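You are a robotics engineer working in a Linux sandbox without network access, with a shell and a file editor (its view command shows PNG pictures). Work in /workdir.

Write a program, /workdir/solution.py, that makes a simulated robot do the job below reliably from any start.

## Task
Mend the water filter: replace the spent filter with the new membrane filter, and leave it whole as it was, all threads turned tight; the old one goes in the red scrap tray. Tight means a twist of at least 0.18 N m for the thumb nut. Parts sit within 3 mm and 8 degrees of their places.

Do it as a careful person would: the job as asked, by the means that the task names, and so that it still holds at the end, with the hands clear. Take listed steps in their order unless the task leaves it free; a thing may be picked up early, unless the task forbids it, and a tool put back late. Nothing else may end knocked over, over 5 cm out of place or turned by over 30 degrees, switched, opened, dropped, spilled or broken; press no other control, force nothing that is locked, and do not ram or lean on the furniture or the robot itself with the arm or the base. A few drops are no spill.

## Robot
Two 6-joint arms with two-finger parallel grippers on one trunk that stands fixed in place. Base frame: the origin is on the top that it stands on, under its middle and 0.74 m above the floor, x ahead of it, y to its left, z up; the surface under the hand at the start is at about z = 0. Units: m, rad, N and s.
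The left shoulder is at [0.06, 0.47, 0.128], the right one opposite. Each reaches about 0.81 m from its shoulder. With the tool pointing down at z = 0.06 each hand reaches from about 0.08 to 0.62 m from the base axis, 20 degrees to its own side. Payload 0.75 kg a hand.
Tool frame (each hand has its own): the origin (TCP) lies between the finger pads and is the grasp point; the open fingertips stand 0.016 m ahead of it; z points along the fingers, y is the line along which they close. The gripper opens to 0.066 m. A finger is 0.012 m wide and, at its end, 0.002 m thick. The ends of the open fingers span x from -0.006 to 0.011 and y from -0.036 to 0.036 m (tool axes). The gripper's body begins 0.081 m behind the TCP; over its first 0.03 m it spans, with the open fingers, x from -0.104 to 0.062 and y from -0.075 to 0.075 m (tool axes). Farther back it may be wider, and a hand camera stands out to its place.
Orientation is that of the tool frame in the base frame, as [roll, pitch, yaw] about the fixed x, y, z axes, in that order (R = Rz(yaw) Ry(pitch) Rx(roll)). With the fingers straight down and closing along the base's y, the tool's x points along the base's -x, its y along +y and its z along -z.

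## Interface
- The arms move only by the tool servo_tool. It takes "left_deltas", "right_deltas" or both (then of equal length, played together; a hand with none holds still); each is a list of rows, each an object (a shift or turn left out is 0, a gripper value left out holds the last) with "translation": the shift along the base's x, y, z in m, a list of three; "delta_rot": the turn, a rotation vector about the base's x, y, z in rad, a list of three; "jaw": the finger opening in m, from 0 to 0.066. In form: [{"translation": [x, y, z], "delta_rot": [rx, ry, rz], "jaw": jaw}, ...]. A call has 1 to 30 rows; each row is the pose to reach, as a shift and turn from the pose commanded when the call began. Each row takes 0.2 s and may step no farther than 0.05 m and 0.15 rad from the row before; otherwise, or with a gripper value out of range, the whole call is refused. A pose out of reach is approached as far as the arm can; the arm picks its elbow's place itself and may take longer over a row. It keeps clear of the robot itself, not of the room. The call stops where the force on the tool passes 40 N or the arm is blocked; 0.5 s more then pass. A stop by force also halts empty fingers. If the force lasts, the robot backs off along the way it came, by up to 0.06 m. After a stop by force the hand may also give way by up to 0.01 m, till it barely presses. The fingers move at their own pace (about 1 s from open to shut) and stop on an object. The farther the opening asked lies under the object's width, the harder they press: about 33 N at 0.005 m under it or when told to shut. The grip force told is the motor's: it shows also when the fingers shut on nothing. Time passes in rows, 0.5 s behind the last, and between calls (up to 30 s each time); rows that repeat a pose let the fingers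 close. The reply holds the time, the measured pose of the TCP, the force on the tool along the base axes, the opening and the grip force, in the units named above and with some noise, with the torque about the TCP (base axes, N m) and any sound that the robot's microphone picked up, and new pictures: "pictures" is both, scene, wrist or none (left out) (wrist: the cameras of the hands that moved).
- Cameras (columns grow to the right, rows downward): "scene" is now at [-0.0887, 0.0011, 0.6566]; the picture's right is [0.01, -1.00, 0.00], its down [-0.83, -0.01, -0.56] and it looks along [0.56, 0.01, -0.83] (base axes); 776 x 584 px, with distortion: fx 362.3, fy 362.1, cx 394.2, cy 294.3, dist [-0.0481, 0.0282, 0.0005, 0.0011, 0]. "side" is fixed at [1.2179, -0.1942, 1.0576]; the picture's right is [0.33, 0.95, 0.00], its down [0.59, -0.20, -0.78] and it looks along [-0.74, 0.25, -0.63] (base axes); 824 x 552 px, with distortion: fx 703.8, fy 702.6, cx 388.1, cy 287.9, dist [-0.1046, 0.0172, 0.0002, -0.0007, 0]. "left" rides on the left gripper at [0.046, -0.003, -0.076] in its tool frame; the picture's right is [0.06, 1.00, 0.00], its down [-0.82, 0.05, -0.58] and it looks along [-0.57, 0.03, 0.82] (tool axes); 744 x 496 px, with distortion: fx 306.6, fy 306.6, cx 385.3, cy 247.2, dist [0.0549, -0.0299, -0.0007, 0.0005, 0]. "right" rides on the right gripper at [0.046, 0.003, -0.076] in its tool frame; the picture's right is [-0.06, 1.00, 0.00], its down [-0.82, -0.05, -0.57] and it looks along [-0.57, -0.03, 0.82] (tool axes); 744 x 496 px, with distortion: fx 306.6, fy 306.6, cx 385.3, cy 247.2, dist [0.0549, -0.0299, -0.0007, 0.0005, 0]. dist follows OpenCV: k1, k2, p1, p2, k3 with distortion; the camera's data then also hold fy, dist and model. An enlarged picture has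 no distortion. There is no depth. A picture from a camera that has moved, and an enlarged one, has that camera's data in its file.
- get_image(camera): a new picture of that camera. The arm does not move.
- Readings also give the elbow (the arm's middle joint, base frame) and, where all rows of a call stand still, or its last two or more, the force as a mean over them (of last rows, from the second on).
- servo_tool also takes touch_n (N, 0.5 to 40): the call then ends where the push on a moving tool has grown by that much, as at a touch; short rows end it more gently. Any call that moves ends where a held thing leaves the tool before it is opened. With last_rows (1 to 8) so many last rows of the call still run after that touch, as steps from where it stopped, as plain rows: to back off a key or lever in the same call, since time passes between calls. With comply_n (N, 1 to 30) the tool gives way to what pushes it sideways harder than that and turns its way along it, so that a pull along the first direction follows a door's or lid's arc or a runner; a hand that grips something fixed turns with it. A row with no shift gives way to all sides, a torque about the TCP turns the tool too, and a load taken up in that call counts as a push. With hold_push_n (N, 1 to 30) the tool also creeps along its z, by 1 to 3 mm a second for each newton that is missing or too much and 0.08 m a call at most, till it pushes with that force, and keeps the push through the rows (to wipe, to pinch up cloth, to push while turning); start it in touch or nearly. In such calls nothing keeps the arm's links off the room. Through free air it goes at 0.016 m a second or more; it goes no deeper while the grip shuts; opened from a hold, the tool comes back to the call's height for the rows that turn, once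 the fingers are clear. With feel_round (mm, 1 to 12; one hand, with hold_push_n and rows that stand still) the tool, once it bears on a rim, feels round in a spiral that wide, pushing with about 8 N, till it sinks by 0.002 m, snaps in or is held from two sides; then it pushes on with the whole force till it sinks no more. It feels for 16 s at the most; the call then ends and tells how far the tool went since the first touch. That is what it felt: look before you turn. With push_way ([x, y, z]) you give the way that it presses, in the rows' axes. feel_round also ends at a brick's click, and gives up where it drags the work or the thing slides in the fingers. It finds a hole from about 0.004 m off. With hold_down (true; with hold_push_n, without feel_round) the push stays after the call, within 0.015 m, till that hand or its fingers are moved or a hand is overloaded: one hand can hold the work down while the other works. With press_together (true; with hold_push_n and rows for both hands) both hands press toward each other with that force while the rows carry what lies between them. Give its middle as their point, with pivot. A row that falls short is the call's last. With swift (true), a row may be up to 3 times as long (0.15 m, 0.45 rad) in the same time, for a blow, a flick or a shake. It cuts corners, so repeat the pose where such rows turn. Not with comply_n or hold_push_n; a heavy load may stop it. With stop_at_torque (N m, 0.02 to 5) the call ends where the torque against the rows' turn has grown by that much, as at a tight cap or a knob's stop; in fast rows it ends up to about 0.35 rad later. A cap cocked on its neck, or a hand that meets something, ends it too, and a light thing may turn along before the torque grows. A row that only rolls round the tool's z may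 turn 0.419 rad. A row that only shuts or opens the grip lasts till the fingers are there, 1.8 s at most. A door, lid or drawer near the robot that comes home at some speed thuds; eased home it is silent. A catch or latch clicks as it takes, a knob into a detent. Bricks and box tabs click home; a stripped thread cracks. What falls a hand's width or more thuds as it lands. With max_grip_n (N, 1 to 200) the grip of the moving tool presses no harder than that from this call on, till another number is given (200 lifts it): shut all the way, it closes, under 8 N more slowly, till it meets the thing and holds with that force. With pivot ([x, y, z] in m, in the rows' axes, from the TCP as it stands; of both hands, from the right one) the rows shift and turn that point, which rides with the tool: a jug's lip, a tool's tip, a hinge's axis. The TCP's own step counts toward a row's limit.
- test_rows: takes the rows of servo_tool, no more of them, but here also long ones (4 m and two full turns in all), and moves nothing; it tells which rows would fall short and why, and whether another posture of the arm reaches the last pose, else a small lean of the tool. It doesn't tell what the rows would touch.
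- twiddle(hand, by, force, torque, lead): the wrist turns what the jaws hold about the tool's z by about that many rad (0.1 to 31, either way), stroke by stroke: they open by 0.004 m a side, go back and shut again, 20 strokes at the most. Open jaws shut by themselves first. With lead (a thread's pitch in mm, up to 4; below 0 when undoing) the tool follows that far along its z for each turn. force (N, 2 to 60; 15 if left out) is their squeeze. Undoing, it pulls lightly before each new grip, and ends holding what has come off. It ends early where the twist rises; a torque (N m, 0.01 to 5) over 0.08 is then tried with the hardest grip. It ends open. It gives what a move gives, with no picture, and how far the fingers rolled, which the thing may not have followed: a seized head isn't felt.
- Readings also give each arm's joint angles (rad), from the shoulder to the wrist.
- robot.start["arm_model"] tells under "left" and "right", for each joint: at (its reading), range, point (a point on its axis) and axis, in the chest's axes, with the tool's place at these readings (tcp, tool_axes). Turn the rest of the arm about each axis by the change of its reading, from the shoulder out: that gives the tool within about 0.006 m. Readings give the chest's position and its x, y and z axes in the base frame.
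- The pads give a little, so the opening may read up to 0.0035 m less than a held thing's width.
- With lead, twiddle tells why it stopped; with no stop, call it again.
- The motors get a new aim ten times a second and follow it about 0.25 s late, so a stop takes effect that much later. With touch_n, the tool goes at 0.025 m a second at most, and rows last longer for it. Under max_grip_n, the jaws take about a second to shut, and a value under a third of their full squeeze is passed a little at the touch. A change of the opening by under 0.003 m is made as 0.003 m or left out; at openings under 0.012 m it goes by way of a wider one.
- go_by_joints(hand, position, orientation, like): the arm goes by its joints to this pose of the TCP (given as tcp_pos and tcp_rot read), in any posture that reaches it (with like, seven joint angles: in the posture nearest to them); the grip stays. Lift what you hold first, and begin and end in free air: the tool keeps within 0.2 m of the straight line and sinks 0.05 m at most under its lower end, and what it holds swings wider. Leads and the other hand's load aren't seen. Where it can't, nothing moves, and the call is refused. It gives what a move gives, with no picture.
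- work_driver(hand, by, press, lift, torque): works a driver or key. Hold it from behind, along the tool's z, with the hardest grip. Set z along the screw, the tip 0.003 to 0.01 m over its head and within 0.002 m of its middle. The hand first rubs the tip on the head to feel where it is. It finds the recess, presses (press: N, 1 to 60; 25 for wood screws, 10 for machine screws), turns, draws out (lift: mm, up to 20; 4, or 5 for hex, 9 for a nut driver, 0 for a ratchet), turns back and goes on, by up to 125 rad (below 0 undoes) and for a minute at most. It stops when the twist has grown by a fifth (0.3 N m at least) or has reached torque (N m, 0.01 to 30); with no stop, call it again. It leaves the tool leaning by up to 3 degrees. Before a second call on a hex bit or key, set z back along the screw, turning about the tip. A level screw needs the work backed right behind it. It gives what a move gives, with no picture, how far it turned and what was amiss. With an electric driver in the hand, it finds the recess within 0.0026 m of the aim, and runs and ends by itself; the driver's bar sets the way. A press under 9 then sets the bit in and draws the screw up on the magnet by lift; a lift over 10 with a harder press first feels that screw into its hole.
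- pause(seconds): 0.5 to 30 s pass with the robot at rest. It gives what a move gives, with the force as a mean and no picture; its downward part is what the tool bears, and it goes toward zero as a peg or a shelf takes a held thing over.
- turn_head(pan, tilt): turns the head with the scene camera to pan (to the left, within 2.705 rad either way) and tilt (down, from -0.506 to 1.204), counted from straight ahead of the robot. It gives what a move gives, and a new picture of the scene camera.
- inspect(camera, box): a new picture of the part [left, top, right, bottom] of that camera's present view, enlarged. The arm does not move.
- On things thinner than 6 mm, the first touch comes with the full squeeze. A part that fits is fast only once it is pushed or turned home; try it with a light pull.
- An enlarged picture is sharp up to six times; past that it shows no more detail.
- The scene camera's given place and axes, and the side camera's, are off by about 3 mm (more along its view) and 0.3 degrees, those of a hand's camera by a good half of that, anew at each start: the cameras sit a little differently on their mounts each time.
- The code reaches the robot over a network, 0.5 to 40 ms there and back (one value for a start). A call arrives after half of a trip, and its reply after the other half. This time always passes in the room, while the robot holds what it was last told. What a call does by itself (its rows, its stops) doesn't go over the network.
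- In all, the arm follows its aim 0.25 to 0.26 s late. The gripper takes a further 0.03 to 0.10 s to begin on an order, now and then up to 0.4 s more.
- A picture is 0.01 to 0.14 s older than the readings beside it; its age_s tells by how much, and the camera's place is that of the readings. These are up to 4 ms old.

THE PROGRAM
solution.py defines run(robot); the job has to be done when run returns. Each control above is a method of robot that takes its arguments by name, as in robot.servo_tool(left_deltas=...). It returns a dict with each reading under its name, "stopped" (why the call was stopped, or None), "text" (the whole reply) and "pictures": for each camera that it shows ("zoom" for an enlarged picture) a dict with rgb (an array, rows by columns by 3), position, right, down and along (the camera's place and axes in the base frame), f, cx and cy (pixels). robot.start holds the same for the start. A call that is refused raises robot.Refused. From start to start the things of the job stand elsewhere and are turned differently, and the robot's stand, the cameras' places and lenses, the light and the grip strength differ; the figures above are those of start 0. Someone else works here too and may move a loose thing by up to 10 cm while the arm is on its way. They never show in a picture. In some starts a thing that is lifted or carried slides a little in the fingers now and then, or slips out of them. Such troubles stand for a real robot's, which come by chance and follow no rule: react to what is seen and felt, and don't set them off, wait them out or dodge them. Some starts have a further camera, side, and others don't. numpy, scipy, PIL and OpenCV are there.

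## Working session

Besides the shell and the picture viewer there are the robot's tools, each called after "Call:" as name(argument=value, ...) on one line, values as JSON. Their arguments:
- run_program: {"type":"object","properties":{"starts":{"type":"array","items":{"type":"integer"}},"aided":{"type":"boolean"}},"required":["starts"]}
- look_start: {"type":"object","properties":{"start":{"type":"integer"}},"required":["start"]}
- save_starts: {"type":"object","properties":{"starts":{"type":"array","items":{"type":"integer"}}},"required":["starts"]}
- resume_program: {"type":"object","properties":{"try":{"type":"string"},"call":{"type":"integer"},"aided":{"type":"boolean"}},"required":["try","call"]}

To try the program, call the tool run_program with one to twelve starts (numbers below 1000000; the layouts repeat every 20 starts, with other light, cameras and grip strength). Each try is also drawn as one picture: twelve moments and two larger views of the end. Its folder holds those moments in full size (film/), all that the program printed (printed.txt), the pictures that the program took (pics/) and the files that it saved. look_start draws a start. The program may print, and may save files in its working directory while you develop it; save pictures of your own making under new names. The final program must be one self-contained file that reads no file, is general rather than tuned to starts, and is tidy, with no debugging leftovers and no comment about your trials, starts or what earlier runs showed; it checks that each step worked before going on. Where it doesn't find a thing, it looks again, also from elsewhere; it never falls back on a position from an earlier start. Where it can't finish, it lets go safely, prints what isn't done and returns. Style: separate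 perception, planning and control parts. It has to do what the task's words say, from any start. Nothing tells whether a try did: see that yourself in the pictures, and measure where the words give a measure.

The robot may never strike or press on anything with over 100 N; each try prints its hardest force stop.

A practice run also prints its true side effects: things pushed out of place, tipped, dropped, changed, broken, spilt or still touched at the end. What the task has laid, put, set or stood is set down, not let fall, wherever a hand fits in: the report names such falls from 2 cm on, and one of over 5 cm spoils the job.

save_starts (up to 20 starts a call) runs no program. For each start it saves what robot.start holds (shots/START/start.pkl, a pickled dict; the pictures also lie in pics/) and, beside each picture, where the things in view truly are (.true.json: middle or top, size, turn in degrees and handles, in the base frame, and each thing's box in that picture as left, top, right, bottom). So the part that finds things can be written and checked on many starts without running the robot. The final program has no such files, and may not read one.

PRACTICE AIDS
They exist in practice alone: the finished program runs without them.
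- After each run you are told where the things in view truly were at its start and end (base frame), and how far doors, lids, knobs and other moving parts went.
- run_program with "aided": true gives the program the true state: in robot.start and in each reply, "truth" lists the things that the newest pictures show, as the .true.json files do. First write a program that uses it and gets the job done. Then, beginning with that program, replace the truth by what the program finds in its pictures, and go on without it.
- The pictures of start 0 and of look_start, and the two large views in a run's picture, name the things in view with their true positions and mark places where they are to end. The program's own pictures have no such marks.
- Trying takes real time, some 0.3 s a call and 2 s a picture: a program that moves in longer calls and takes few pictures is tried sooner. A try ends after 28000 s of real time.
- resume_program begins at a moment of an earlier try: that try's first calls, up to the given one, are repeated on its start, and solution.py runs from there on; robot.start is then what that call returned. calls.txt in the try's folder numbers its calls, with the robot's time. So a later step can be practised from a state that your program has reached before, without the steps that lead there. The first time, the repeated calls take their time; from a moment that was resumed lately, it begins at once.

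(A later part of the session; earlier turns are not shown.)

Call:
run_program(starts=[2100,2101,2102,2103,2104,2105,2112,2113,2114,2115,2116,2117], aided=true)

```text
start 2100: the program ran to its end; ended at 516 s after 310 calls; force stops 0; side effects: none; picture: runs/019_start2100/film.png
truly, at the start (base frame, m): sediment filter middle [0.32, 0.09, 0.098], turned -90.0 degrees; carbon filter middle [0.32, 0.027, 0.098], turned -90.0 degrees; new membrane filter middle [0.31, -0.265, 0.084], turned -90.0 degrees; polishing filter middle [0.32, -0.099, 0.098], turned -90.0 degrees; clamp bar middle [0.32, -0.005, 0.153], turned -90.0 degrees; thumb nut middle [0.32, 0.145, 0.166], turned -90.0 degrees; pipe link middle [0.32, 0.058, 0.175], turned -90.0 degrees; thumb nut middle [0.32, -0.155, 0.166], turned -90.0 degrees; pipe link middle [0.32, -0.068, 0.175], turned -90.0 degrees; spent filter middle [0.32, -0.036, 0.098], turned -90.0 degrees; filter scrap top [0.31, 0.263, 0.013], turned -90.0 degrees; filter rack middle [0.32, -0.005, 0.093], turned -90.0 degrees; red scrap tray middle [0.31, 0.263, 0.027], turned -90.0 degrees; blue kit board middle [0.31, -0.005, 0.012], turned -90.0 degrees; filter leaflet middle [0.583, 0.344, 0.133], turned -91.0 degrees
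truly, at the end (base frame, m): sediment filter middle [0.317, 0.091, 0.098], turned -90.0 degrees; carbon filter middle [0.317, 0.028, 0.098], turned -90.0 degrees; new membrane filter middle [0.11, -0.054, 0.028], turned -88.0 degrees; polishing filter middle [0.318, -0.099, 0.098], turned -90.0 degrees; clamp bar middle [0.242, -0.003, 0.014], turned -89.0 degrees; thumb nut middle [0.349, 0.407, 0.009], turned -43.0 degrees; pipe link middle [0.11, 0.195, 0.017], turned -90.0 degrees; thumb nut middle [0.348, -0.416, 0.009], turned -148.0 degrees; pipe link middle [0.188, -0.267, 0.026], turned -90.0 degrees; spent filter middle [0.307, 0.264, 0.088], turned -90.0 degrees; filter scrap top [0.31, 0.263, 0.013], turned -90.0 degrees; red scrap tray middle [0.31, 0.263, 0.027], turned -90.0 degrees; filter leaflet middle [0.583, 0.344, 0.133], turned -91.0 degrees
While trying to lift the clamp bar off: the right arm was stopped (test drop in row 5 of 15).
While trying to put the new filter in: the right arm was stopped (test drop in row 9 of 20).
While trying to put the new filter in: neither hand has a grip on the new filter.
While trying to put the new filter in: neither hand has a grip on the new filter.
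While trying to put the new filter in: neither hand has a grip on the new filter.
While trying to put the new filter in: neither hand has a grip on the new filter.
While trying to put the new filter in: neither hand has a grip on the new filter.
FAILED 7 put the new filter in
calls 310 clock 464.7 real 2186

start 2101: the program ran to its end; ended at 843 s after 548 calls; force stops 1, the hardest at 40 N; side effects: none; picture: runs/019_start2101/film.png
truly, at the start (base frame, m): sediment filter middle [0.27, 0.09, 0.098], turned -90.0 degrees; carbon filter middle [0.27, 0.027, 0.098], turned -90.0 degrees; new membrane filter middle [0.26, -0.265, 0.084], turned -90.0 degrees; polishing filter middle [0.27, -0.099, 0.098], turned -90.0 degrees; clamp bar middle [0.27, -0.005, 0.153], turned -90.0 degrees; thumb nut middle [0.27, 0.145, 0.166], turned -90.0 degrees; pipe link middle [0.27, 0.058, 0.175], turned -90.0 degrees; thumb nut middle [0.27, -0.155, 0.166], turned -90.0 degrees; pipe link middle [0.27, -0.068, 0.175], turned -90.0 degrees; spent filter middle [0.27, -0.036, 0.098], turned -90.0 degrees; filter scrap top [0.26, 0.263, 0.013], turned -90.0 degrees; filter rack middle [0.27, -0.005, 0.093], turned -90.0 degrees; blue kit board middle [0.26, -0.005, 0.012], turned -90.0 degrees; red scrap tray middle [0.26, 0.263, 0.027], turned -90.0 degrees; filter leaflet middle [0.535, 0.318, 0.133], turned -91.0 degrees
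truly, at the end (base frame, m): sediment filter middle [0.27, 0.09, 0.098], turned -90.0 degrees; carbon filter middle [0.269, 0.027, 0.098], turned -90.0 degrees; new membrane filter middle [0.269, -0.036, 0.098], turned -90.0 degrees; polishing filter middle [0.269, -0.099, 0.098], turned -90.0 degrees; clamp bar middle [0.27, -0.004, 0.153], turned -90.0 degrees; thumb nut middle [0.298, 0.405, 0.009], turned -43.0 degrees; pipe link middle [0.27, 0.058, 0.175], turned -90.0 degrees; thumb nut middle [0.296, -0.413, 0.009], turned -163.0 degrees; pipe link middle [0.269, -0.068, 0.175], turned -89.0 degrees; spent filter middle [0.26, 0.266, 0.088], turned -92.0 degrees; filter scrap top [0.26, 0.263, 0.013], turned -90.0 degrees; red scrap tray middle [0.26, 0.263, 0.027], turned -90.0 degrees; filter leaflet middle [0.535, 0.318, 0.133], turned -91.0 degrees
While trying to put the spent filter in the scrap tray: the left arm was stopped (test drop in row 7 of 26).
While trying to put the clamp bar back: the right arm was stopped (test drop in row 6 of 15).
While trying to push the right pipe link on: the right arm was stopped in row 3 (right hand): the force on the tool passed its limit at 40 N (the readings are from after the stop); the commanded pose is now the measured one.
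calls 548 clock 842.9 real 3577

start 2102: the program ran to its end; ended at 848 s after 417 calls; force stops 0; side effects: none; picture: runs/019_start2102/film.png
truly, at the start (base frame, m): sediment filter middle [0.32, 0.09, 0.098], turned -90.0 degrees; carbon filter middle [0.32, 0.027, 0.098], turned -90.0 degrees; new membrane filter middle [0.31, -0.265, 0.084], turned -90.0 degrees; polishing filter middle [0.32, -0.099, 0.098], turned -90.0 degrees; clamp bar middle [0.32, -0.005, 0.153], turned -90.0 degrees; thumb nut middle [0.32, 0.145, 0.166], turned -90.0 degrees; pipe link middle [0.32, 0.058, 0.175], turned -90.0 degrees; thumb nut middle [0.32, -0.155, 0.166], turned -90.0 degrees; pipe link middle [0.32, -0.068, 0.175], turned -90.0 degrees; spent filter middle [0.32, -0.036, 0.098], turned -90.0 degrees; filter scrap top [0.31, 0.263, 0.013], turned -90.0 degrees; filter rack middle [0.32, -0.005, 0.093], turned -90.0 degrees; blue kit board middle [0.31, -0.005, 0.012], turned -90.0 degrees; red scrap tray middle [0.31, 0.263, 0.027], turned -90.0 degrees; filter leaflet middle [0.565, 0.325, 0.133], turned -90.0 degrees
truly, at the end (base frame, m): sediment filter middle [0.319, 0.09, 0.098], turned -90.0 degrees; carbon filter middle [0.319, 0.027, 0.098], turned -90.0 degrees; new membrane filter middle [0.258, -0.043, 0.062], turned -112.0 degrees; polishing filter middle [0.319, -0.099, 0.098], turned -90.0 degrees; clamp bar middle [0.199, -0.036, 0.014], turned -90.0 degrees; thumb nut middle [0.348, 0.406, 0.009], turned -45.0 degrees; pipe link middle [0.11, 0.198, 0.017], turned -90.0 degrees; thumb nut middle [0.348, -0.415, 0.009], turned -162.0 degrees; pipe link middle [0.188, -0.269, 0.026], turned -89.0 degrees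; spent filter middle [0.31, 0.264, 0.088], turned -90.0 degrees; filter scrap top [0.31, 0.263, 0.013], turned -90.0 degrees; red scrap tray middle [0.31, 0.263, 0.027], turned -90.0 degrees; filter leaflet middle [0.565, 0.325, 0.133], turned -90.0 degrees
While trying to pull the right pipe link off: the right arm was stopped (test drop in row 6 of 18).
While trying to put the new filter in: the right arm was stopped (test drop in row 11 of 20).
While trying to put the new filter in: the new filter is nowhere to be seen.
While trying to put the new filter in: the new filter is nowhere to be seen.
While trying to put the new filter in: the new filter is nowhere to be seen.
While trying to put the new filter in: the new filter is nowhere to be seen.
While trying to put the new filter in: the new filter is nowhere to be seen.
FAILED 7 put the new filter in
calls 417 clock 848.1 real 3439

start 2103: the program ran to its end; ended at 732 s after 374 calls; force stops 3, the hardest at 50 N; side effects: none; picture: runs/019_start2103/film.png
truly, at the start (base frame, m): sediment filter middle [0.32, 0.09, 0.098], turned -90.0 degrees; carbon filter middle [0.32, 0.027, 0.098], turned -90.0 degrees; new membrane filter middle [0.31, -0.265, 0.084], turned -90.0 degrees; polishing filter middle [0.32, -0.099, 0.098], turned -90.0 degrees; clamp bar middle [0.32, -0.005, 0.153], turned -90.0 degrees; thumb nut middle [0.32, 0.145, 0.166], turned -90.0 degrees; pipe link middle [0.32, 0.058, 0.175], turned -90.0 degrees; thumb nut middle [0.32, -0.155, 0.166], turned -90.0 degrees; pipe link middle [0.32, -0.068, 0.175], turned -90.0 degrees; spent filter middle [0.32, -0.036, 0.098], turned -90.0 degrees; filter scrap top [0.31, 0.263, 0.013], turned -90.0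 degrees; filter rack middle [0.32, -0.005, 0.093], turned -90.0 degrees; blue kit board middle [0.31, -0.005, 0.012], turned -90.0 degrees; red scrap tray middle [0.31, 0.263, 0.027], turned -90.0 degrees; filter leaflet middle [0.576, 0.331, 0.133], turned -92.0 degrees
truly, at the end (base frame, m): sediment filter middle [0.319, 0.09, 0.098], turned -90.0 degrees; carbon filter middle [0.319, 0.027, 0.098], turned -90.0 degrees; new membrane filter middle [0.319, -0.037, 0.098], turned -90.0 degrees; polishing filter middle [0.32, -0.099, 0.098], turned -90.0 degrees; clamp bar middle [0.252, 0.003, 0.042], turned -93.0 degrees; thumb nut middle [0.349, 0.406, 0.009], turned -44.0 degrees; pipe link middle [0.234, 0.059, 0.026], turned -45.0 degrees; thumb nut middle [0.348, -0.415, 0.009], turned -165.0 degrees; pipe link middle [0.189, -0.267, 0.026], turned -90.0 degrees; spent filter middle [0.059, 0.113, 0.024], turned -179.0 degrees; filter scrap top [0.31, 0.263, 0.013], turned -90.0 degrees; red scrap tray middle [0.31, 0.263, 0.027], turned -90.0 degrees; filter leaflet middle [0.576, 0.331, 0.133], turned -92.0 degrees
While trying to pull the left pipe link off: the left arm was stopped (test drop in row 6 of 19).
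While trying to lift the clamp bar off: the right arm was stopped (test drop in row 6 of 20).
While trying to put the spent filter in the scrap tray: the left arm was stopped (test drop in row 10 of 23).
While trying to put the clamp bar back: the right arm was stopped in row 5 (right hand): the force on the tool passed its limit at 50 N (the readings are from after the stop); the commanded pose is now the measured one.
While trying to put the clamp bar back: the right arm was stopped in row 6 (right hand): the force on the tool passed its limit at 40 N (the readings are from after the stop); the commanded pose is now the measured one.
While trying to put the clamp bar back: the right arm was stopped in row 2 (right hand): the force on the tool passed its limit at 40 N (the readings are from after the stop); the commanded pose is now the measured one.
While trying to put the clamp bar back: the left hand has no free way to [ 0.22  -0.107  0.076].
While trying to put the clamp bar back: the left hand has no free way to [ 0.22  -0.107  0.076].
While trying to put the clamp bar back: the clamp bar is not seen in its place.
FAILED 9 put the clamp bar back
calls 374 clock 732.2 real 3166

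start 2104: the program ran to its end; ended at 909 s after 609 calls; force stops 1, the hardest at 40 N; side effects: none; picture: runs/019_start2104/film.png
truly, at the start (base frame, m): sediment filter middle [0.32, 0.04, 0.098], turned -90.0 degrees; carbon filter middle [0.32, -0.023, 0.098], turned -90.0 degrees; new membrane filter middle [0.31, -0.315, 0.084], turned -90.0 degrees; polishing filter middle [0.32, -0.149, 0.098], turned -90.0 degrees; clamp bar middle [0.32, -0.055, 0.153], turned -90.0 degrees; thumb nut middle [0.32, 0.095, 0.166], turned -90.0 degrees; pipe link middle [0.32, 0.008, 0.175], turned -90.0 degrees; thumb nut middle [0.32, -0.205, 0.166], turned -90.0 degrees; pipe link middle [0.32, -0.118, 0.175], turned -90.0 degrees; spent filter middle [0.32, -0.086, 0.098], turned -90.0 degrees; filter scrap top [0.31, 0.213, 0.013], turned -90.0 degrees; filter rack middle [0.32, -0.055, 0.093], turned -90.0 degrees; blue kit board middle [0.31, -0.055, 0.012], turned -90.0 degrees; filter leaflet middle [0.575, 0.299, 0.133], turned -88.0 degrees; red scrap tray middle [0.31, 0.213, 0.027], turned -90.0 degrees
truly, at the end (base frame, m): sediment filter middle [0.32, 0.039, 0.098], turned -90.0 degrees; carbon filter middle [0.319, -0.024, 0.098], turned -89.0 degrees; new membrane filter middle [0.319, -0.087, 0.098], turned -88.0 degrees; polishing filter middle [0.318, -0.149, 0.098], turned -90.0 degrees; clamp bar middle [0.32, -0.055, 0.153], turned -90.0 degrees; thumb nut middle [0.348, 0.356, 0.009], turned -43.0 degrees; pipe link middle [0.319, 0.008, 0.175], turned -90.0 degrees; thumb nut middle [0.345, -0.464, 0.009], turned -137.0 degrees; pipe link middle [0.318, -0.118, 0.175], turned 90.0 degrees; spent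 filter middle [0.309, 0.212, 0.088], turned -91.0 degrees; filter scrap top [0.31, 0.213, 0.013], turned -90.0 degrees; red scrap tray middle [0.31, 0.213, 0.027], turned -90.0 degrees; filter leaflet middle [0.575, 0.299, 0.133], turned -88.0 degrees; filter rack middle [0.319, -0.055, 0.093], turned -90.0 degrees; blue kit board middle [0.31, -0.055, 0.012], turned -90.0 degrees
While trying to put the new filter in: the right arm was stopped (test drop in row 7 of 20).
While trying to put the new filter in: the right hand has no free way to [ 0.253 -0.351  0.199].
While trying to put the new filter in: the right hand has no free way to [ 0.24 -0.37  0.3 ].
While trying to put the new filter in: the right hand has no free way to [ 0.24 -0.37  0.3 ].
While trying to put the new filter in: the right hand has no free way to [ 0.24 -0.37  0.3 ].
While trying to push the left pipe link on: the left arm was stopped in row 3 (left hand): the force on the tool passed its limit at 40 N (the readings are from after the stop); the commanded pose is now the measured one.
While trying to push the right pipe link on: the right pipe link is not seen in its place.
While trying to push the right pipe link on: the right arm was stopped (test drop in row 5 of 8).
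calls 609 clock 908.7 real 3834

start 2105: the program ran to its end; ended at 1081 s after 489 calls; force stops 0; side effects: none; picture: runs/019_start2105/film.png
truly, at the start (base frame, m): sediment filter middle [0.32, 0.09, 0.098], turned -90.0 degrees; carbon filter middle [0.32, 0.027, 0.098], turned -90.0 degrees; new membrane filter middle [0.31, -0.265, 0.084], turned -90.0 degrees; polishing filter middle [0.32, -0.099, 0.098], turned -90.0 degrees; clamp bar middle [0.32, -0.005, 0.153], turned -90.0 degrees; thumb nut middle [0.32, 0.145, 0.166], turned -90.0 degrees; pipe link middle [0.32, 0.058, 0.175], turned -90.0 degrees; thumb nut middle [0.32, -0.155, 0.166], turned -90.0 degrees; pipe link middle [0.32, -0.068, 0.175], turned -90.0 degrees; spent filter middle [0.32, -0.036, 0.098], turned -90.0 degrees; filter scrap top [0.31, 0.263, 0.013], turned -90.0 degrees; filter rack middle [0.32, -0.005, 0.093], turned -90.0 degrees; blue kit board middle [0.31, -0.005, 0.012], turned -90.0 degrees; red scrap tray middle [0.31, 0.263, 0.027], turned -90.0 degrees; filter leaflet middle [0.574, 0.324, 0.133], turned -92.0 degrees
truly, at the end (base frame, m): sediment filter middle [0.318, 0.089, 0.098], turned -90.0 degrees; carbon filter middle [0.319, 0.027, 0.098], turned -89.0 degrees; new membrane filter middle [0.222, -0.073, 0.046], turned -56.0 degrees; polishing filter middle [0.318, -0.1, 0.098], turned -92.0 degrees; clamp bar middle [0.199, -0.036, 0.014], turned -90.0 degrees; thumb nut middle [0.348, 0.406, 0.009], turned -75.0 degrees; pipe link middle [0.111, 0.196, 0.017], turned -90.0 degrees; thumb nut middle [0.349, -0.416, 0.009], turned -159.0 degrees; pipe link middle [0.189, -0.265, 0.026], turned -90.0 degrees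; spent filter middle [0.275, -0.016, 0.07], turned -113.0 degrees; filter scrap top [0.31, 0.263, 0.013], turned -90.0 degrees; red scrap tray middle [0.31, 0.263, 0.027], turned -90.0 degrees; filter leaflet middle [0.574, 0.324, 0.133], turned -92.0 degrees
While trying to unscrew the left thumb nut: the left arm was stopped (test drop in row 6 of 17).
While trying to put the spent filter in the scrap tray: the left arm was stopped (test drop in row 5 of 23).
While trying to put the spent filter in the scrap tray: the spent filter is nowhere to be seen.
While trying to put the spent filter in the scrap tray: the spent filter is nowhere to be seen.
While trying to put the spent filter in the scrap tray: the spent filter is nowhere to be seen.
While trying to put the spent filter in the scrap tray: the spent filter is nowhere to be seen.
While trying to put the spent filter in the scrap tray: the spent filter is nowhere to be seen.
FAILED 6 put the spent filter in the scrap tray
While trying to put the new filter in: the right arm was stopped in row 2 (right hand): the held thing left the tool; the commanded pose is now the measured one.
While trying to put the new filter in: the new filter is nowhere to be seen.
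While trying to put the new filter in: the new filter is nowhere to be seen.
While trying to put the new filter in: the new filter is nowhere to be seen.
While trying to put the new filter in: the new filter is nowhere to be seen.
While trying to put the new filter in: the new filter is nowhere to be seen.
FAILED 7 put the new filter in
calls 489 clock 1081.0 real 4145

start 2112: the program ran to its end; ended at 567 s after 367 calls; force stops 0; side effects: none; picture: runs/019_start2112/film.png
truly, at the start (base frame, m): sediment filter middle [0.32, 0.09, 0.098], turned -90.0 degrees; carbon filter middle [0.32, 0.027, 0.098], turned -90.0 degrees; new membrane filter middle [0.31, -0.265, 0.084], turned -90.0 degrees; polishing filter middle [0.32, -0.099, 0.098], turned -90.0 degrees; clamp bar middle [0.32, -0.005, 0.153], turned -90.0 degrees; thumb nut middle [0.32, 0.145, 0.166], turned -90.0 degrees; pipe link middle [0.32, 0.058, 0.175], turned -90.0 degrees; thumb nut middle [0.32, -0.155, 0.166], turned -90.0 degrees; pipe link middle [0.32, -0.068, 0.175], turned -90.0 degrees; spent filter middle [0.32, -0.036, 0.098], turned -90.0 degrees; filter scrap top [0.31, 0.263, 0.013], turned -90.0 degrees; filter rack middle [0.32, -0.005, 0.093], turned -90.0 degrees; red scrap tray middle [0.31, 0.263, 0.027], turned -90.0 degrees; blue kit board middle [0.31, -0.005, 0.012], turned -90.0 degrees; filter leaflet middle [0.57, 0.321, 0.133], turned -91.0 degrees
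truly, at the end (base frame, m): sediment filter middle [0.32, 0.09, 0.098], turned -90.0 degrees; carbon filter middle [0.32, 0.027, 0.098], turned -90.0 degrees; new membrane filter middle [0.237, -0.091, 0.093], turned -85.0 degrees; polishing filter middle [0.32, -0.099, 0.098], turned -90.0 degrees; clamp bar middle [0.247, -0.006, 0.014], turned -90.0 degrees; thumb nut middle [0.349, 0.407, 0.009], turned -44.0 degrees; pipe link middle [0.111, 0.196, 0.017], turned -90.0 degrees; thumb nut middle [0.347, -0.418, 0.009], turned -149.0 degrees; pipe link middle [0.19, -0.267, 0.026], turned -90.0 degrees; spent filter middle [0.31, 0.264, 0.088], turned -90.0 degrees; filter scrap top [0.31, 0.263, 0.013], turned -90.0 degrees; red scrap tray middle [0.31, 0.263, 0.027], turned -90.0 degrees; filter leaflet middle [0.57, 0.321, 0.133], turned -91.0 degrees
While trying to lift the clamp bar off: the right arm was stopped (test drop in row 5 of 15).
While trying to put the new filter in: the right arm was stopped (test drop in row 9 of 20).
While trying to put the new filter in: the new filter is not seen in its place.
While trying to put the new filter in: the new filter is not seen in its place.
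While trying to put the new filter in: the new filter is not seen in its place.
While trying to put the new filter in: the new filter is not seen in its place.
While trying to put the new filter in: the new filter is not seen in its place.
FAILED 7 put the new filter in
calls 367 clock 566.9 real 2404

start 2113: the program ran to its end; ended at 373 s after 290 calls; force stops 5, the hardest at 46 N; side effects: none; picture: runs/019_start2113/film.png
truly, at the start (base frame, m): sediment filter middle [0.27, 0.09, 0.098], turned -90.0 degrees; carbon filter middle [0.27, 0.027, 0.098], turned -90.0 degrees; new membrane filter middle [0.26, -0.265, 0.084], turned -90.0 degrees; polishing filter middle [0.27, -0.099, 0.098], turned -90.0 degrees; clamp bar middle [0.27, -0.005, 0.153], turned -90.0 degrees; thumb nut middle [0.27, 0.145, 0.166], turned -90.0 degrees; pipe link middle [0.27, 0.058, 0.175], turned -90.0 degrees; thumb nut middle [0.27, -0.155, 0.166], turned -90.0 degrees; pipe link middle [0.27, -0.068, 0.175], turned -90.0 degrees; spent filter middle [0.27, -0.036, 0.098], turned -90.0 degrees; filter scrap top [0.26, 0.263, 0.013], turned -90.0 degrees; filter rack middle [0.27, -0.005, 0.093], turned -90.0 degrees; red scrap tray middle [0.26, 0.263, 0.027], turned -90.0 degrees; blue kit board middle [0.26, -0.005, 0.012], turned -90.0 degrees; filter leaflet middle [0.525, 0.335, 0.133], turned -87.0 degrees
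truly, at the end (base frame, m): sediment filter middle [0.262, 0.092, 0.098], turned -89.0 degrees; carbon filter middle [0.263, 0.029, 0.098], turned -89.0 degrees; new membrane filter middle [0.259, -0.265, 0.084], turned -90.0 degrees; polishing filter middle [0.267, -0.097, 0.098], turned -88.0 degrees; clamp bar middle [0.265, -0.003, 0.153], turned -88.0 degrees; thumb nut middle [0.261, 0.147, 0.168], turned -112.0 degrees; pipe link middle [0.062, 0.199, 0.017], turned -90.0 degrees; thumb nut middle [0.269, -0.153, 0.166], turned -87.0 degrees; pipe link middle [0.136, -0.269, 0.026], turned -91.0 degrees; spent filter middle [0.265, -0.034, 0.098], turned -89.0 degrees; filter scrap top [0.259, 0.263, 0.013], turned -90.0 degrees; red scrap tray middle [0.259, 0.263, 0.027], turned -90.0 degrees; filter leaflet middle [0.525, 0.335, 0.133], turned -87.0 degrees
While trying to unscrew the left thumb nut: the left thumb nut is not in the fingers.
While trying to unscrew the left thumb nut: the left arm was stopped in row 2 (left hand): the force on the tool passed its limit at 40 N (the readings are from after the stop); the commanded pose is now the measured one.
While trying to unscrew the left thumb nut: the left arm was stopped in row 4 (left hand): the force on the tool passed its limit at 43 N (the readings are from after the stop); the commanded pose is now the measured one.
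While trying to unscrew the left thumb nut: the left arm was stopped in row 2 (left hand): the force on the tool passed its limit at 40 N (the readings are from after the stop); the commanded pose is now the measured one.
While trying to unscrew the left thumb nut: the left arm was stopped in row 2 (left hand): the force on the tool passed its limit at 40 N (the readings are from after the stop); the commanded pose is now the measured one.
While trying to unscrew the left thumb nut: the left arm was stopped in row 4 (left hand): the force on the tool passed its limit at 46 N (the readings are from after the stop); the commanded pose is now the measured one.
FAILED 3 unscrew the left thumb nut
calls 290 clock 373.3 real 2047

start 2114: the program ran to its end; ended at 593 s after 352 calls; force stops 0; side effects: filter can2 is still touched; picture: runs/019_start2114/film.png
truly, at the start (base frame, m): sediment filter middle [0.32, 0.09, 0.098], turned -90.0 degrees; carbon filter middle [0.32, 0.027, 0.098], turned -90.0 degrees; new membrane filter middle [0.31, -0.265, 0.084], turned -90.0 degrees; polishing filter middle [0.32, -0.099, 0.098], turned -90.0 degrees; clamp bar middle [0.32, -0.005, 0.153], turned -90.0 degrees; thumb nut middle [0.32, 0.145, 0.166], turned -90.0 degrees; pipe link middle [0.32, 0.058, 0.175], turned -90.0 degrees; thumb nut middle [0.32, -0.155, 0.166], turned -90.0 degrees; pipe link middle [0.32, -0.068, 0.175], turned -90.0 degrees; spent filter middle [0.32, -0.036, 0.098], turned -90.0 degrees; filter scrap top [0.31, 0.263, 0.013], turned -90.0 degrees; filter rack middle [0.32, -0.005, 0.093], turned -90.0 degrees; blue kit board middle [0.31, -0.005, 0.012], turned -90.0 degrees; red scrap tray middle [0.31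, 0.263, 0.027], turned -90.0 degrees; filter leaflet middle [0.578, 0.325, 0.133], turned -93.0 degrees
truly, at the end (base frame, m): sediment filter middle [0.32, 0.09, 0.098], turned -90.0 degrees; carbon filter middle [0.32, 0.027, 0.098], turned -90.0 degrees; new membrane filter middle [0.069, -0.038, 0.024], turned 129.0 degrees; polishing filter middle [0.321, -0.1, 0.098], turned -90.0 degrees; clamp bar middle [0.244, -0.004, 0.014], turned -90.0 degrees; thumb nut middle [0.35, 0.406, 0.009], turned -43.0 degrees; pipe link middle [0.17, 0.193, 0.026], turned -90.0 degrees; thumb nut middle [0.346, -0.416, 0.009], turned -152.0 degrees; pipe link middle [0.19, -0.275, 0.026], turned -90.0 degrees; spent filter middle [0.31, 0.263, 0.088], turned -91.0 degrees; filter scrap top [0.31, 0.263, 0.013], turned -90.0 degrees; red scrap tray middle [0.31, 0.263, 0.027], turned -90.0 degrees; filter leaflet middle [0.578, 0.325, 0.133], turned -93.0 degrees
While trying to pull the right pipe link off: the right arm was stopped (test drop in row 6 of 18).
While trying to lift the clamp bar off: the right arm was stopped in row 7 (right hand): the held thing left the tool; the commanded pose is now the measured one.
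While trying to put the new filter in: the right arm was stopped (test drop in row 11 of 20).
While trying to put the new filter in: neither hand has a grip on the new filter.
While trying to put the new filter in: neither hand has a grip on the new filter.
While trying to put the new filter in: neither hand has a grip on the new filter.
While trying to put the new filter in: neither hand has a grip on the new filter.
While trying to put the new filter in: neither hand has a grip on the new filter.
FAILED 7 put the new filter in
calls 352 clock 554.7 real 2626

start 2115: the program ran to its end; ended at 628 s after 358 calls; force stops 0; side effects: filter spent was dropped, not set down; picture: runs/019_start2115/film.png
truly, at the start (base frame, m): sediment filter middle [0.32, 0.09, 0.098], turned -90.0 degrees; carbon filter middle [0.32, 0.027, 0.098], turned -90.0 degrees; new membrane filter middle [0.31, -0.265, 0.084], turned -90.0 degrees; polishing filter middle [0.32, -0.099, 0.098], turned -90.0 degrees; clamp bar middle [0.32, -0.005, 0.153], turned -90.0 degrees; thumb nut middle [0.32, 0.145, 0.166], turned -90.0 degrees; pipe link middle [0.32, 0.058, 0.175], turned -90.0 degrees; thumb nut middle [0.32, -0.155, 0.166], turned -90.0 degrees; pipe link middle [0.32, -0.068, 0.175], turned -90.0 degrees; spent filter middle [0.32, -0.036, 0.098], turned -90.0 degrees; filter scrap top [0.31, 0.263, 0.013], turned -90.0 degrees; filter rack middle [0.32, -0.005, 0.093], turned -90.0 degrees; blue kit board middle [0.31, -0.005, 0.012], turned -90.0 degrees; red scrap tray middle [0.31, 0.263, 0.027], turned -90.0 degrees
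truly, at the end (base frame, m): sediment filter middle [0.32, 0.089, 0.098], turned -90.0 degrees; carbon filter middle [0.32, 0.026, 0.098], turned -90.0 degrees; new membrane filter middle [0.319, -0.037, 0.098], turned -91.0 degrees; polishing filter middle [0.32, -0.1, 0.098], turned -90.0 degrees; clamp bar middle [0.245, -0.006, 0.014], turned -89.0 degrees; thumb nut middle [0.347, 0.406, 0.009], turned -43.0 degrees; pipe link middle [0.134, 0.066, 0.013], turned -87.0 degrees; thumb nut middle [0.347, -0.415, 0.009], turned -134.0 degrees; pipe link middle [0.189, -0.275, 0.026], turned -90.0 degrees; spent filter middle [0.123, -0.001, 0.029], turned -92.0 degrees; filter scrap top [0.31, 0.263, 0.013], turned -90.0 degrees; red scrap tray middle [0.31, 0.263, 0.027], turned -90.0 degrees; filter leaflet middle [0.574, 0.34, 0.133], turned -89.0 degrees
While trying to pull the left pipe link off: the left arm was stopped (test drop in row 6 of 17).
While trying to lift the clamp bar off: the right arm was stopped (test drop in row 6 of 16).
While trying to put the spent filter in the scrap tray: the left arm was stopped (test drop in row 10 of 23).
While trying to put the spent filter in the scrap tray: neither hand has a grip on the spent filter.
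While trying to put the spent filter in the scrap tray: neither hand has a grip on the spent filter.
While trying to put the spent filter in the scrap tray: neither hand has a grip on the spent filter.
While trying to put the spent filter in the scrap tray: neither hand has a grip on the spent filter.
While trying to put the spent filter in the scrap tray: neither hand has a grip on the spent filter.
FAILED 6 put the spent filter in the scrap tray
While trying to put the clamp bar back: the clamp bar can be neither gripped nor dragged.
While trying to put the clamp bar back: the clamp bar can be neither gripped nor dragged.
While trying to put the clamp bar back: the clamp bar can be neither gripped nor dragged.
While trying to put the clamp bar back: the clamp bar can be neither gripped nor dragged.
While trying to put the clamp bar back: the clamp bar can be neither gripped nor dragged.
While trying to put the clamp bar back: the clamp bar can be neither gripped nor dragged.
FAILED 9 put the clamp bar back
calls 358 clock 611.2 real 2682

start 2116: the program ran to its end; ended at 739 s after 488 calls; force stops 0; side effects: none; picture: runs/019_start2116/film.png
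truly, at the start (base frame, m): sediment filter middle [0.32, 0.09, 0.098], turned -90.0 degrees; carbon filter middle [0.32, 0.027, 0.098], turned -90.0 degrees; new membrane filter middle [0.348, -0.227, 0.084], turned -24.0 degrees; polishing filter middle [0.32, -0.099, 0.098], turned -90.0 degrees; clamp bar middle [0.32, -0.005, 0.153], turned -90.0 degrees; thumb nut middle [0.32, 0.145, 0.166], turned -90.0 degrees; pipe link middle [0.32, 0.058, 0.175], turned -90.0 degrees; thumb nut middle [0.32, -0.155, 0.166], turned -90.0 degrees; pipe link middle [0.32, -0.068, 0.175], turned -90.0 degrees; spent filter middle [0.32, -0.036, 0.098], turned -90.0 degrees; filter scrap top [0.31, 0.263, 0.013], turned -90.0 degrees; filter rack middle [0.32, -0.005, 0.093], turned -90.0 degrees; red scrap tray middle [0.31, 0.263, 0.027], turned -90.0 degrees; blue kit board middle [0.31, -0.005, 0.012], turned -90.0 degrees; filter leaflet middle [0.581, 0.331, 0.133], turned -90.0 degrees
truly, at the end (base frame, m): sediment filter middle [0.319, 0.09, 0.098], turned -89.0 degrees; carbon filter middle [0.32, 0.027, 0.098], turned -89.0 degrees; new membrane filter middle [0.32, -0.036, 0.098], turned -91.0 degrees; polishing filter middle [0.321, -0.099, 0.098], turned -89.0 degrees; clamp bar middle [0.32, -0.004, 0.153], turned -90.0 degrees; thumb nut middle [0.35, 0.404, 0.009], turned -45.0 degrees; pipe link middle [0.32, 0.059, 0.175], turned -89.0 degrees; thumb nut middle [0.349, -0.416, 0.009], turned -141.0 degrees; pipe link middle [0.252, -0.174, 0.022], turned -91.0 degrees; spent filter middle [0.309, 0.265, 0.088], turned -90.0 degrees; filter scrap top [0.31, 0.263, 0.013], turned -90.0 degrees; red scrap tray middle [0.31, 0.263, 0.027], turned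 -90.0 degrees; filter leaflet middle [0.581, 0.331, 0.133], turned -90.0 degrees
While trying to put the new filter in: the right arm was stopped (test drop in row 7 of 29).
While trying to put the new filter in: the right arm was stopped in row 6 (right hand): the held thing left the tool; the commanded pose is now the measured one.
While trying to push the right pipe link on: the right arm was stopped (test drop in row 6 of 19).
While trying to push the right pipe link on: neither hand has a grip on the right pipe link.
While trying to push the right pipe link on: neither hand has a grip on the right pipe link.
While trying to push the right pipe link on: neither hand has a grip on the right pipe link.
While trying to push the right pipe link on: neither hand has a grip on the right pipe link.
While trying to push the right pipe link on: neither hand has a grip on the right pipe link.
FAILED 15 push the right pipe link on
calls 488 clock 685.4 real 3240

start 2117: the program ran to its end; ended at 1186 s after 593 calls; force stops 1, the hardest at 40 N; side effects: none; picture: runs/019_start2117/film.png
truly, at the start (base frame, m): sediment filter middle [0.32, 0.09, 0.098], turned -90.0 degrees; carbon filter middle [0.32, 0.027, 0.098], turned -90.0 degrees; new membrane filter middle [0.354, -0.233, 0.084], turned 38.0 degrees; polishing filter middle [0.32, -0.099, 0.098], turned -90.0 degrees; clamp bar middle [0.32, -0.005, 0.153], turned -90.0 degrees; thumb nut middle [0.32, 0.145, 0.166], turned -90.0 degrees; pipe link middle [0.32, 0.058, 0.175], turned -90.0 degrees; thumb nut middle [0.32, -0.155, 0.166], turned -90.0 degrees; pipe link middle [0.32, -0.068, 0.175], turned -90.0 degrees; spent filter middle [0.32, -0.036, 0.098], turned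 -90.0 degrees; filter scrap top [0.31, 0.263, 0.013], turned -90.0 degrees; filter rack middle [0.32, -0.005, 0.093], turned -90.0 degrees; blue kit board middle [0.31, -0.005, 0.012], turned -90.0 degrees; red scrap tray middle [0.31, 0.263, 0.027], turned -90.0 degrees; filter leaflet middle [0.58, 0.315, 0.133], turned -89.0 degrees
truly, at the end (base frame, m): sediment filter middle [0.319, 0.09, 0.098], turned -90.0 degrees; carbon filter middle [0.319, 0.027, 0.098], turned -90.0 degrees; new membrane filter middle [0.319, -0.036, 0.098], turned -90.0 degrees; polishing filter middle [0.32, -0.099, 0.098], turned -90.0 degrees; clamp bar middle [0.319, -0.004, 0.153], turned -90.0 degrees; thumb nut middle [0.32, 0.145, 0.173], turned -81.0 degrees; pipe link middle [0.198, 0.139, 0.022], turned -90.0 degrees; thumb nut middle [0.348, -0.417, 0.009], turned -148.0 degrees; pipe link middle [0.319, -0.068, 0.175], turned -89.0 degrees; spent filter middle [0.247, 0.065, 0.033], turned -175.0 degrees; filter scrap top [0.31, 0.263, 0.013], turned -90.0 degrees; red scrap tray middle [0.31, 0.263, 0.027], turned -90.0 degrees; filter leaflet middle [0.58, 0.315, 0.133], turned -89.0 degrees
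While trying to unscrew the left thumb nut: the left arm was stopped (test drop in row 6 of 17).
While trying to put the spent filter in the scrap tray: the left arm was stopped (test drop in row 5 of 22).
While trying to put the spent filter in the scrap tray: the spent filter is nowhere to be seen.
While trying to put the spent filter in the scrap tray: the spent filter is nowhere to be seen.
While trying to put the spent filter in the scrap tray: the spent filter is nowhere to be seen.
While trying to put the spent filter in the scrap tray: the spent filter is nowhere to be seen.
While trying to put the spent filter in the scrap tray: the spent filter is nowhere to be seen.
FAILED 6 put the spent filter in the scrap tray
While trying to push the left pipe link on: the left arm was stopped (test drop in row 6 of 19).
While trying to push the left pipe link on: the spent filter is nowhere to be seen.
While trying to push the left pipe link on: neither hand has a grip on the left pipe link.
While trying to push the left pipe link on: neither hand has a grip on the left pipe link.
While trying to push the left pipe link on: neither hand has a grip on the left pipe link.
While trying to push the left pipe link on: neither hand has a grip on the left pipe link.
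FAILED 14 push the left pipe link on
While trying to push the right pipe link on: the right arm was stopped in row 3 (right hand): the force on the tool passed its limit at 40 N (the readings are from after the stop); the commanded pose is now the measured one.
calls 593 clock 1186.3 real 4750
```

```bash
cd /workdir; grep -n "=====\|PRINT\|!!" runs/019_start2113/trace.txt | cut -c1-130; awk '/===== 3/{p=1} p' runs/019_start2113/trace.txt | sed 's/left thumb nut/N/g' | cut -c1-175 | awk 'NR<=14 || (NR>=50 && NR<=100)'
```

```text
1:#0 t0 ===== 0 look the kit over
16:#18 t32 ===== 1 pull the right pipe link off
25:#26 t43      !! servo_tool None pop
43:#43 t64 ===== 2 pull the left pipe link off
53:#52 t81      !! servo_tool None pop
72:#70 t104 ===== 3 unscrew the left thumb nut
96:#132 t174 PRINT While trying to unscrew the left thumb nut: the left thumb nut is not in the fingers.
123:#203 t260      !! servo_tool stopped in row 2 (left hand): the force on the tool passed its limit at 40 N (the readings are fr
124:#203 t260 PRINT While trying to unscrew the left thumb nut: the left arm was stopped in row 2 (left hand): the force on the to
135:#219 t284      !! servo_tool stopped in row 4 (left hand): the force on the tool passed its limit at 43 N (the readings are fr
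136:#219 t284 PRINT While trying to unscrew the left thumb nut: the left arm was stopped in row 4 (left hand): the force on the to
154:#256 t326      !! servo_tool stopped in row 2 (left hand): the force on the tool passed its limit at 40 N (the readings are fr
155:#256 t326 PRINT While trying to unscrew the left thumb nut: the left arm was stopped in row 2 (left hand): the force on the to
165:#276 t355      !! servo_tool stopped in row 2 (left hand): the force on the tool passed its limit at 40 N (the readings are fr
166:#276 t355 PRINT While trying to unscrew the left thumb nut: the left arm was stopped in row 2 (left hand): the force on the to
175:#286 t367      !! servo_tool stopped in row 4 (left hand): the force on the tool passed its limit at 46 N (the readings are fr
176:#286 t367 PRINT While trying to unscrew the left thumb nut: the left arm was stopped in row 4 (left hand): the force on the to
177:#286 t367 PRINT FAILED 3 unscrew the left thumb nut
180:#290 t373 PRINT calls 290 clock 373.3 real 2047
#70 t104 ===== 3 unscrew the N
#71 t110 l go [0.9 149.7 223.0] miss [-0.6 0.3 -0.3][-0.2 0.1 0.1] q [ 1.    0.09  1.5  -0.    1.54  1.  ] lean 0
#72 t110 l look True 0.82/701 corr [-0.4 -0.9 -0.4][-0.0 -0.0 -0.0] | N err[0.4 0.1 -0.2] z157.3 tilt 0.0/0 0.79/44;
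#73 t111 l move [-0.7 149.9 194.7] miss [0.9 0.1 -0.4][0.1 0.1 -0.1]
#74 t111 l look True 0.80/652 corr [0.1 -0.1 -0.2][0.0 0.0 -0.0] | N err[0.5 0.0 -0.0] z157.5 tilt 0.0/0 0.83/70;
#74 t111 l settle [0.8 0.2 0.0][0.0 0.1 -0.0] -> [0.8 0.2 0.0][0.0 0.1 -0.0]
#75 t112 l move [-0.1 149.1 181.3] miss [0.2 0.8 -3.4][0.2 0.1 -0.0]
#83 t120 l settle [0.2 0.9 -3.4][0.2 0.1 -0.0] -> [0.2 0.6 -3.4][-0.1 0.2 0.1]
#91 t127 l settle [0.1 0.6 -3.4][-0.1 0.2 0.0] -> [0.0 0.8 -3.5][0.1 -0.0 -0.1]
#92 t131 l wind 2.90 lag 7.9 Tz 0.08 twist 0.046 moved [6.5 3.5 0.2] [6.7 152.6 181.7] w 0.0456
#93 t131 l look True 0.85/768 corr [0.5 -1.2 0.3][0.1 -0.1 0.1] | N err[0.3 -0.1 0.3] z157.8 tilt 0.0/0 0.74/68;
#101 t138 l settle [-7.2 -1.5 -3.6][-0.0 -0.0 0.0] -> [-2.0 -1.1 -3.3][0.0 0.1 -0.5]
#102 t138 l look True 0.86/773 corr [0.0 0.1 0.5][0.0 0.0 -0.0] | N err[0.1 -0.2 0.6] z158.1 tilt 0.0/0 0.77/78;
#110 t146 l settle [-2.3 -1.3 -3.5][-0.0 0.1 0.0] -> [-1.7 -0.9 -3.4][-0.2 0.0 -0.3]
#195 t251 l settle [-7.9 2.5 -4.8][1.1 0.6 -0.0] -> [-2.7 0.2 -4.6][0.2 0.2 -3.7]
#196 t251 l look False 0.26/237 corr [0.0 0.0 0.0][0.0 0.0 0.0] | N err[41.4 -0.0 -6.3] z160.2 tilt 0.0/14 0.00/0;
#203 t260      !! servo_tool stopped in row 2 (left hand): the force on the tool passed its limit at 40 N (the readings are from after the stop); the commanded pose is now the
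#203 t260 PRINT While trying to unscrew the N: the left arm was stopped in row 2 (left hand): the force on the tool passed its limit at 40 N (the readings are from after the s
#204 t261 l move [3.5 147.4 234.3] miss [2.3 4.2 -4.8][0.5 -0.1 1.2]
#208 t274 l go [-31.6 371.4 284.5] miss [0.5 1.7 15.5][-2.1 -4.1 0.8] q [ 0.51 -0.45  1.85  0.    1.81  0.5 ] lean 5
#209 t274    recovered
#210 t277 l go [-6.8 146.6 199.1] miss [3.9 3.3 26.6][-3.7 -2.8 0.8] q [1.02 0.13 1.54 0.01 1.54 1.  ] lean 5
#211 t277 l look True 0.81/569 corr [1.1 -0.2 -0.2][-0.1 0.1 -0.0] | N err[0.7 -0.1 1.0] z160.5 tilt 0.0/0 0.81/67;
#212 t278 l move [-5.4 150.4 182.9] miss [2.9 -0.6 14.6][-2.0 -1.6 0.3]
#213 t278 l look True 0.77/537 corr [0.2 0.0 -0.0][-0.0 0.1 0.0] | N err[0.9 -0.1 1.1] z160.6 tilt 0.0/0 0.77/70;
#217 t282 l settle [3.1 -1.0 14.6][-2.0 -1.7 0.3] -> [1.4 -0.4 2.0][-0.4 -0.3 0.3]
#218 t282 l look True 0.79/621 corr [0.4 0.0 -0.0][0.1 0.1 -0.0] | N err[1.0 -0.3 1.0] z160.5 tilt 0.0/0 0.79/69;
#218 t282 l settle [1.0 -0.6 2.0][-0.4 -0.4 0.2] -> [1.0 -0.6 2.0][-0.4 -0.4 0.2]
#219 t284      !! servo_tool stopped in row 4 (left hand): the force on the tool passed its limit at 43 N (the readings are from after the stop); the commanded pose is now the
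#219 t284 PRINT While trying to unscrew the N: the left arm was stopped in row 4 (left hand): the force on the tool passed its limit at 43 N (the readings are from after the s
#220 t285 l move [-8.6 149.6 237.9] miss [3.6 1.6 -10.5][1.1 0.6 0.0]
#223 t290 l go [-32.4 374.2 293.2] miss [2.3 -2.1 6.8][-1.1 -1.6 0.5] q [ 0.51 -0.48  1.84 -0.01  1.81  0.5 ] lean 2
#224 t290    recovered
#225 t293 l go [-5.5 144.4 209.1] miss [3.0 5.4 16.9][-2.4 -1.7 1.0] q [1.02 0.11 1.52 0.   1.55 1.  ] lean 3
#226 t293 l look True 0.77/559 corr [1.0 -0.2 -0.3][-0.1 0.1 -0.0] | N err[0.9 -0.3 1.0] z160.5 tilt 0.0/0 0.76/57;
#227 t294 l move [-4.1 151.0 194.6] miss [2.0 -1.3 2.8][-0.8 -0.4 0.1]
#228 t294 l look True 0.79/614 corr [-0.0 0.0 0.1][0.0 0.0 -0.1] | N err[1.1 -0.4 0.9] z160.4 tilt 0.0/0 0.80/73;
#229 t295 l settle [2.3 -1.6 2.7][-0.8 -0.4 0.2] -> [0.9 -1.2 0.1][-0.0 0.1 0.2]
#230 t297 l move [-3.0 149.0 181.4] miss [0.9 0.6 -0.5][-0.2 -0.5 0.2]
#238 t304 l settle [0.9 0.6 -0.5][-0.2 -0.5 0.2] -> [0.6 0.3 -0.8][-0.2 0.2 0.3]
#238 t304 l settle [0.0 0.6 -0.8][-0.2 0.2 0.0] -> [0.0 0.6 -0.8][-0.2 0.2 0.0]
#239 t307 l wind 2.90 lag 25.2 Tz 0.36 twist 0.267 moved [11.6 0.5 4.0] [8.8 149.8 185.7] w 0.0456
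#240 t307 l look False 0.15/137 corr [0.0 0.0 0.0][0.0 0.0 0.0] | N err[33.1 0.6 -5.1] z160.4 tilt 0.0/11 0.00/0;
#241 t310 l move [3.1 150.2 186.7] miss [-5.8 -0.2 -5.8][1.0 1.3 -1.0]
#242 t310 l look False 0.26/235 corr [0.0 0.0 0.0][0.0 0.0 0.0] | N err[39.1 0.6 -6.1] z160.4 tilt 0.0/13 0.02/2;
#250 t319 l settle [-6.0 -0.1 -5.8][0.9 1.3 0.0] -> [-6.8 -0.7 -4.6][0.7 0.7 -2.0]
#251 t319 l look False 0.16/147 corr [0.0 0.0 0.0][0.0 0.0 0.0] | N err[37.1 0.6 -5.1] z160.4 tilt 0.0/12 0.01/1;
#256 t326      !! servo_tool stopped in row 2 (left hand): the force on the tool passed its limit at 40 N (the readings are from after the stop); the commanded pose is now the
#256 t326 PRINT While trying to unscrew the N: the left arm was stopped in row 2 (left hand): the force on the tool passed its limit at 40 N (the readings are from after the s
#257 t328 l move [-0.1 148.2 241.4] miss [5.6 3.7 -11.0][1.5 0.5 1.2]
#261 t341 l go [-32.8 368.8 289.7] miss [2.9 3.2 10.3][-1.0 -3.5 0.7] q [ 0.52 -0.46  1.84  0.01  1.81  0.51] lean 4
#262 t341    recovered
#263 t344 l go [-7.6 143.3 198.2] miss [4.0 6.4 27.7][-3.5 -2.7 1.1] q [1.03 0.13 1.54 0.01 1.54 1.01] lean 4
#264 t344 l look True 0.79/553 corr [1.0 -0.1 -0.0][-0.1 0.1 -0.1] | N err[1.0 -0.2 1.0] z160.5 tilt 0.0/0 0.79/67;
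#265 t345 l move [-6.6 152.5 196.3] miss [3.2 -2.8 1.2][-0.5 -0.4 0.3]
#266 t345 l look True 0.80/604 corr [0.1 0.1 -0.2][0.0 0.1 0.0] | N err[1.2 -0.2 1.0] z160.5 tilt 0.0/0 0.80/67;
#274 t353 l settle [3.3 -3.0 1.4][-0.6 -0.5 0.3] -> [0.8 1.8 15.1][-1.9 -1.7 0.2]
#275 t354 l move [-6.6 151.0 181.5] miss [3.2 -1.3 -0.5][0.2 0.0 0.0]
#276 t355      !! servo_tool stopped in row 2 (left hand): the force on the tool passed its limit at 40 N (the readings are from after the stop); the commanded pose is now the
#276 t355 PRINT While trying to unscrew the N: the left arm was stopped in row 2 (left hand): the force on the tool passed its limit at 40 N (the readings are from after the s
#277 t357 l move [-6.9 150.1 238.3] miss [0.8 0.1 -11.4][1.6 0.9 0.0]
#280 t361 l go [-27.4 371.2 294.1] miss [-0.7 0.6 5.9][-0.6 -1.3 0.1] q [ 0.51 -0.47  1.83 -0.    1.8   0.51] lean 1
#281 t361    recovered
#282 t365 l go [-6.4 142.0 199.9] miss [2.7 7.8 26.1][-2.9 -2.0 0.8] q [1.03 0.13 1.54 0.   1.53 1.02] lean 4
#283 t365 l look True 0.78/558 corr [0.7 -0.0 0.0][-0.0 0.1 -0.0] | N err[1.3 -0.2 0.9] z160.4 tilt 0.0/0 0.78/66;
```

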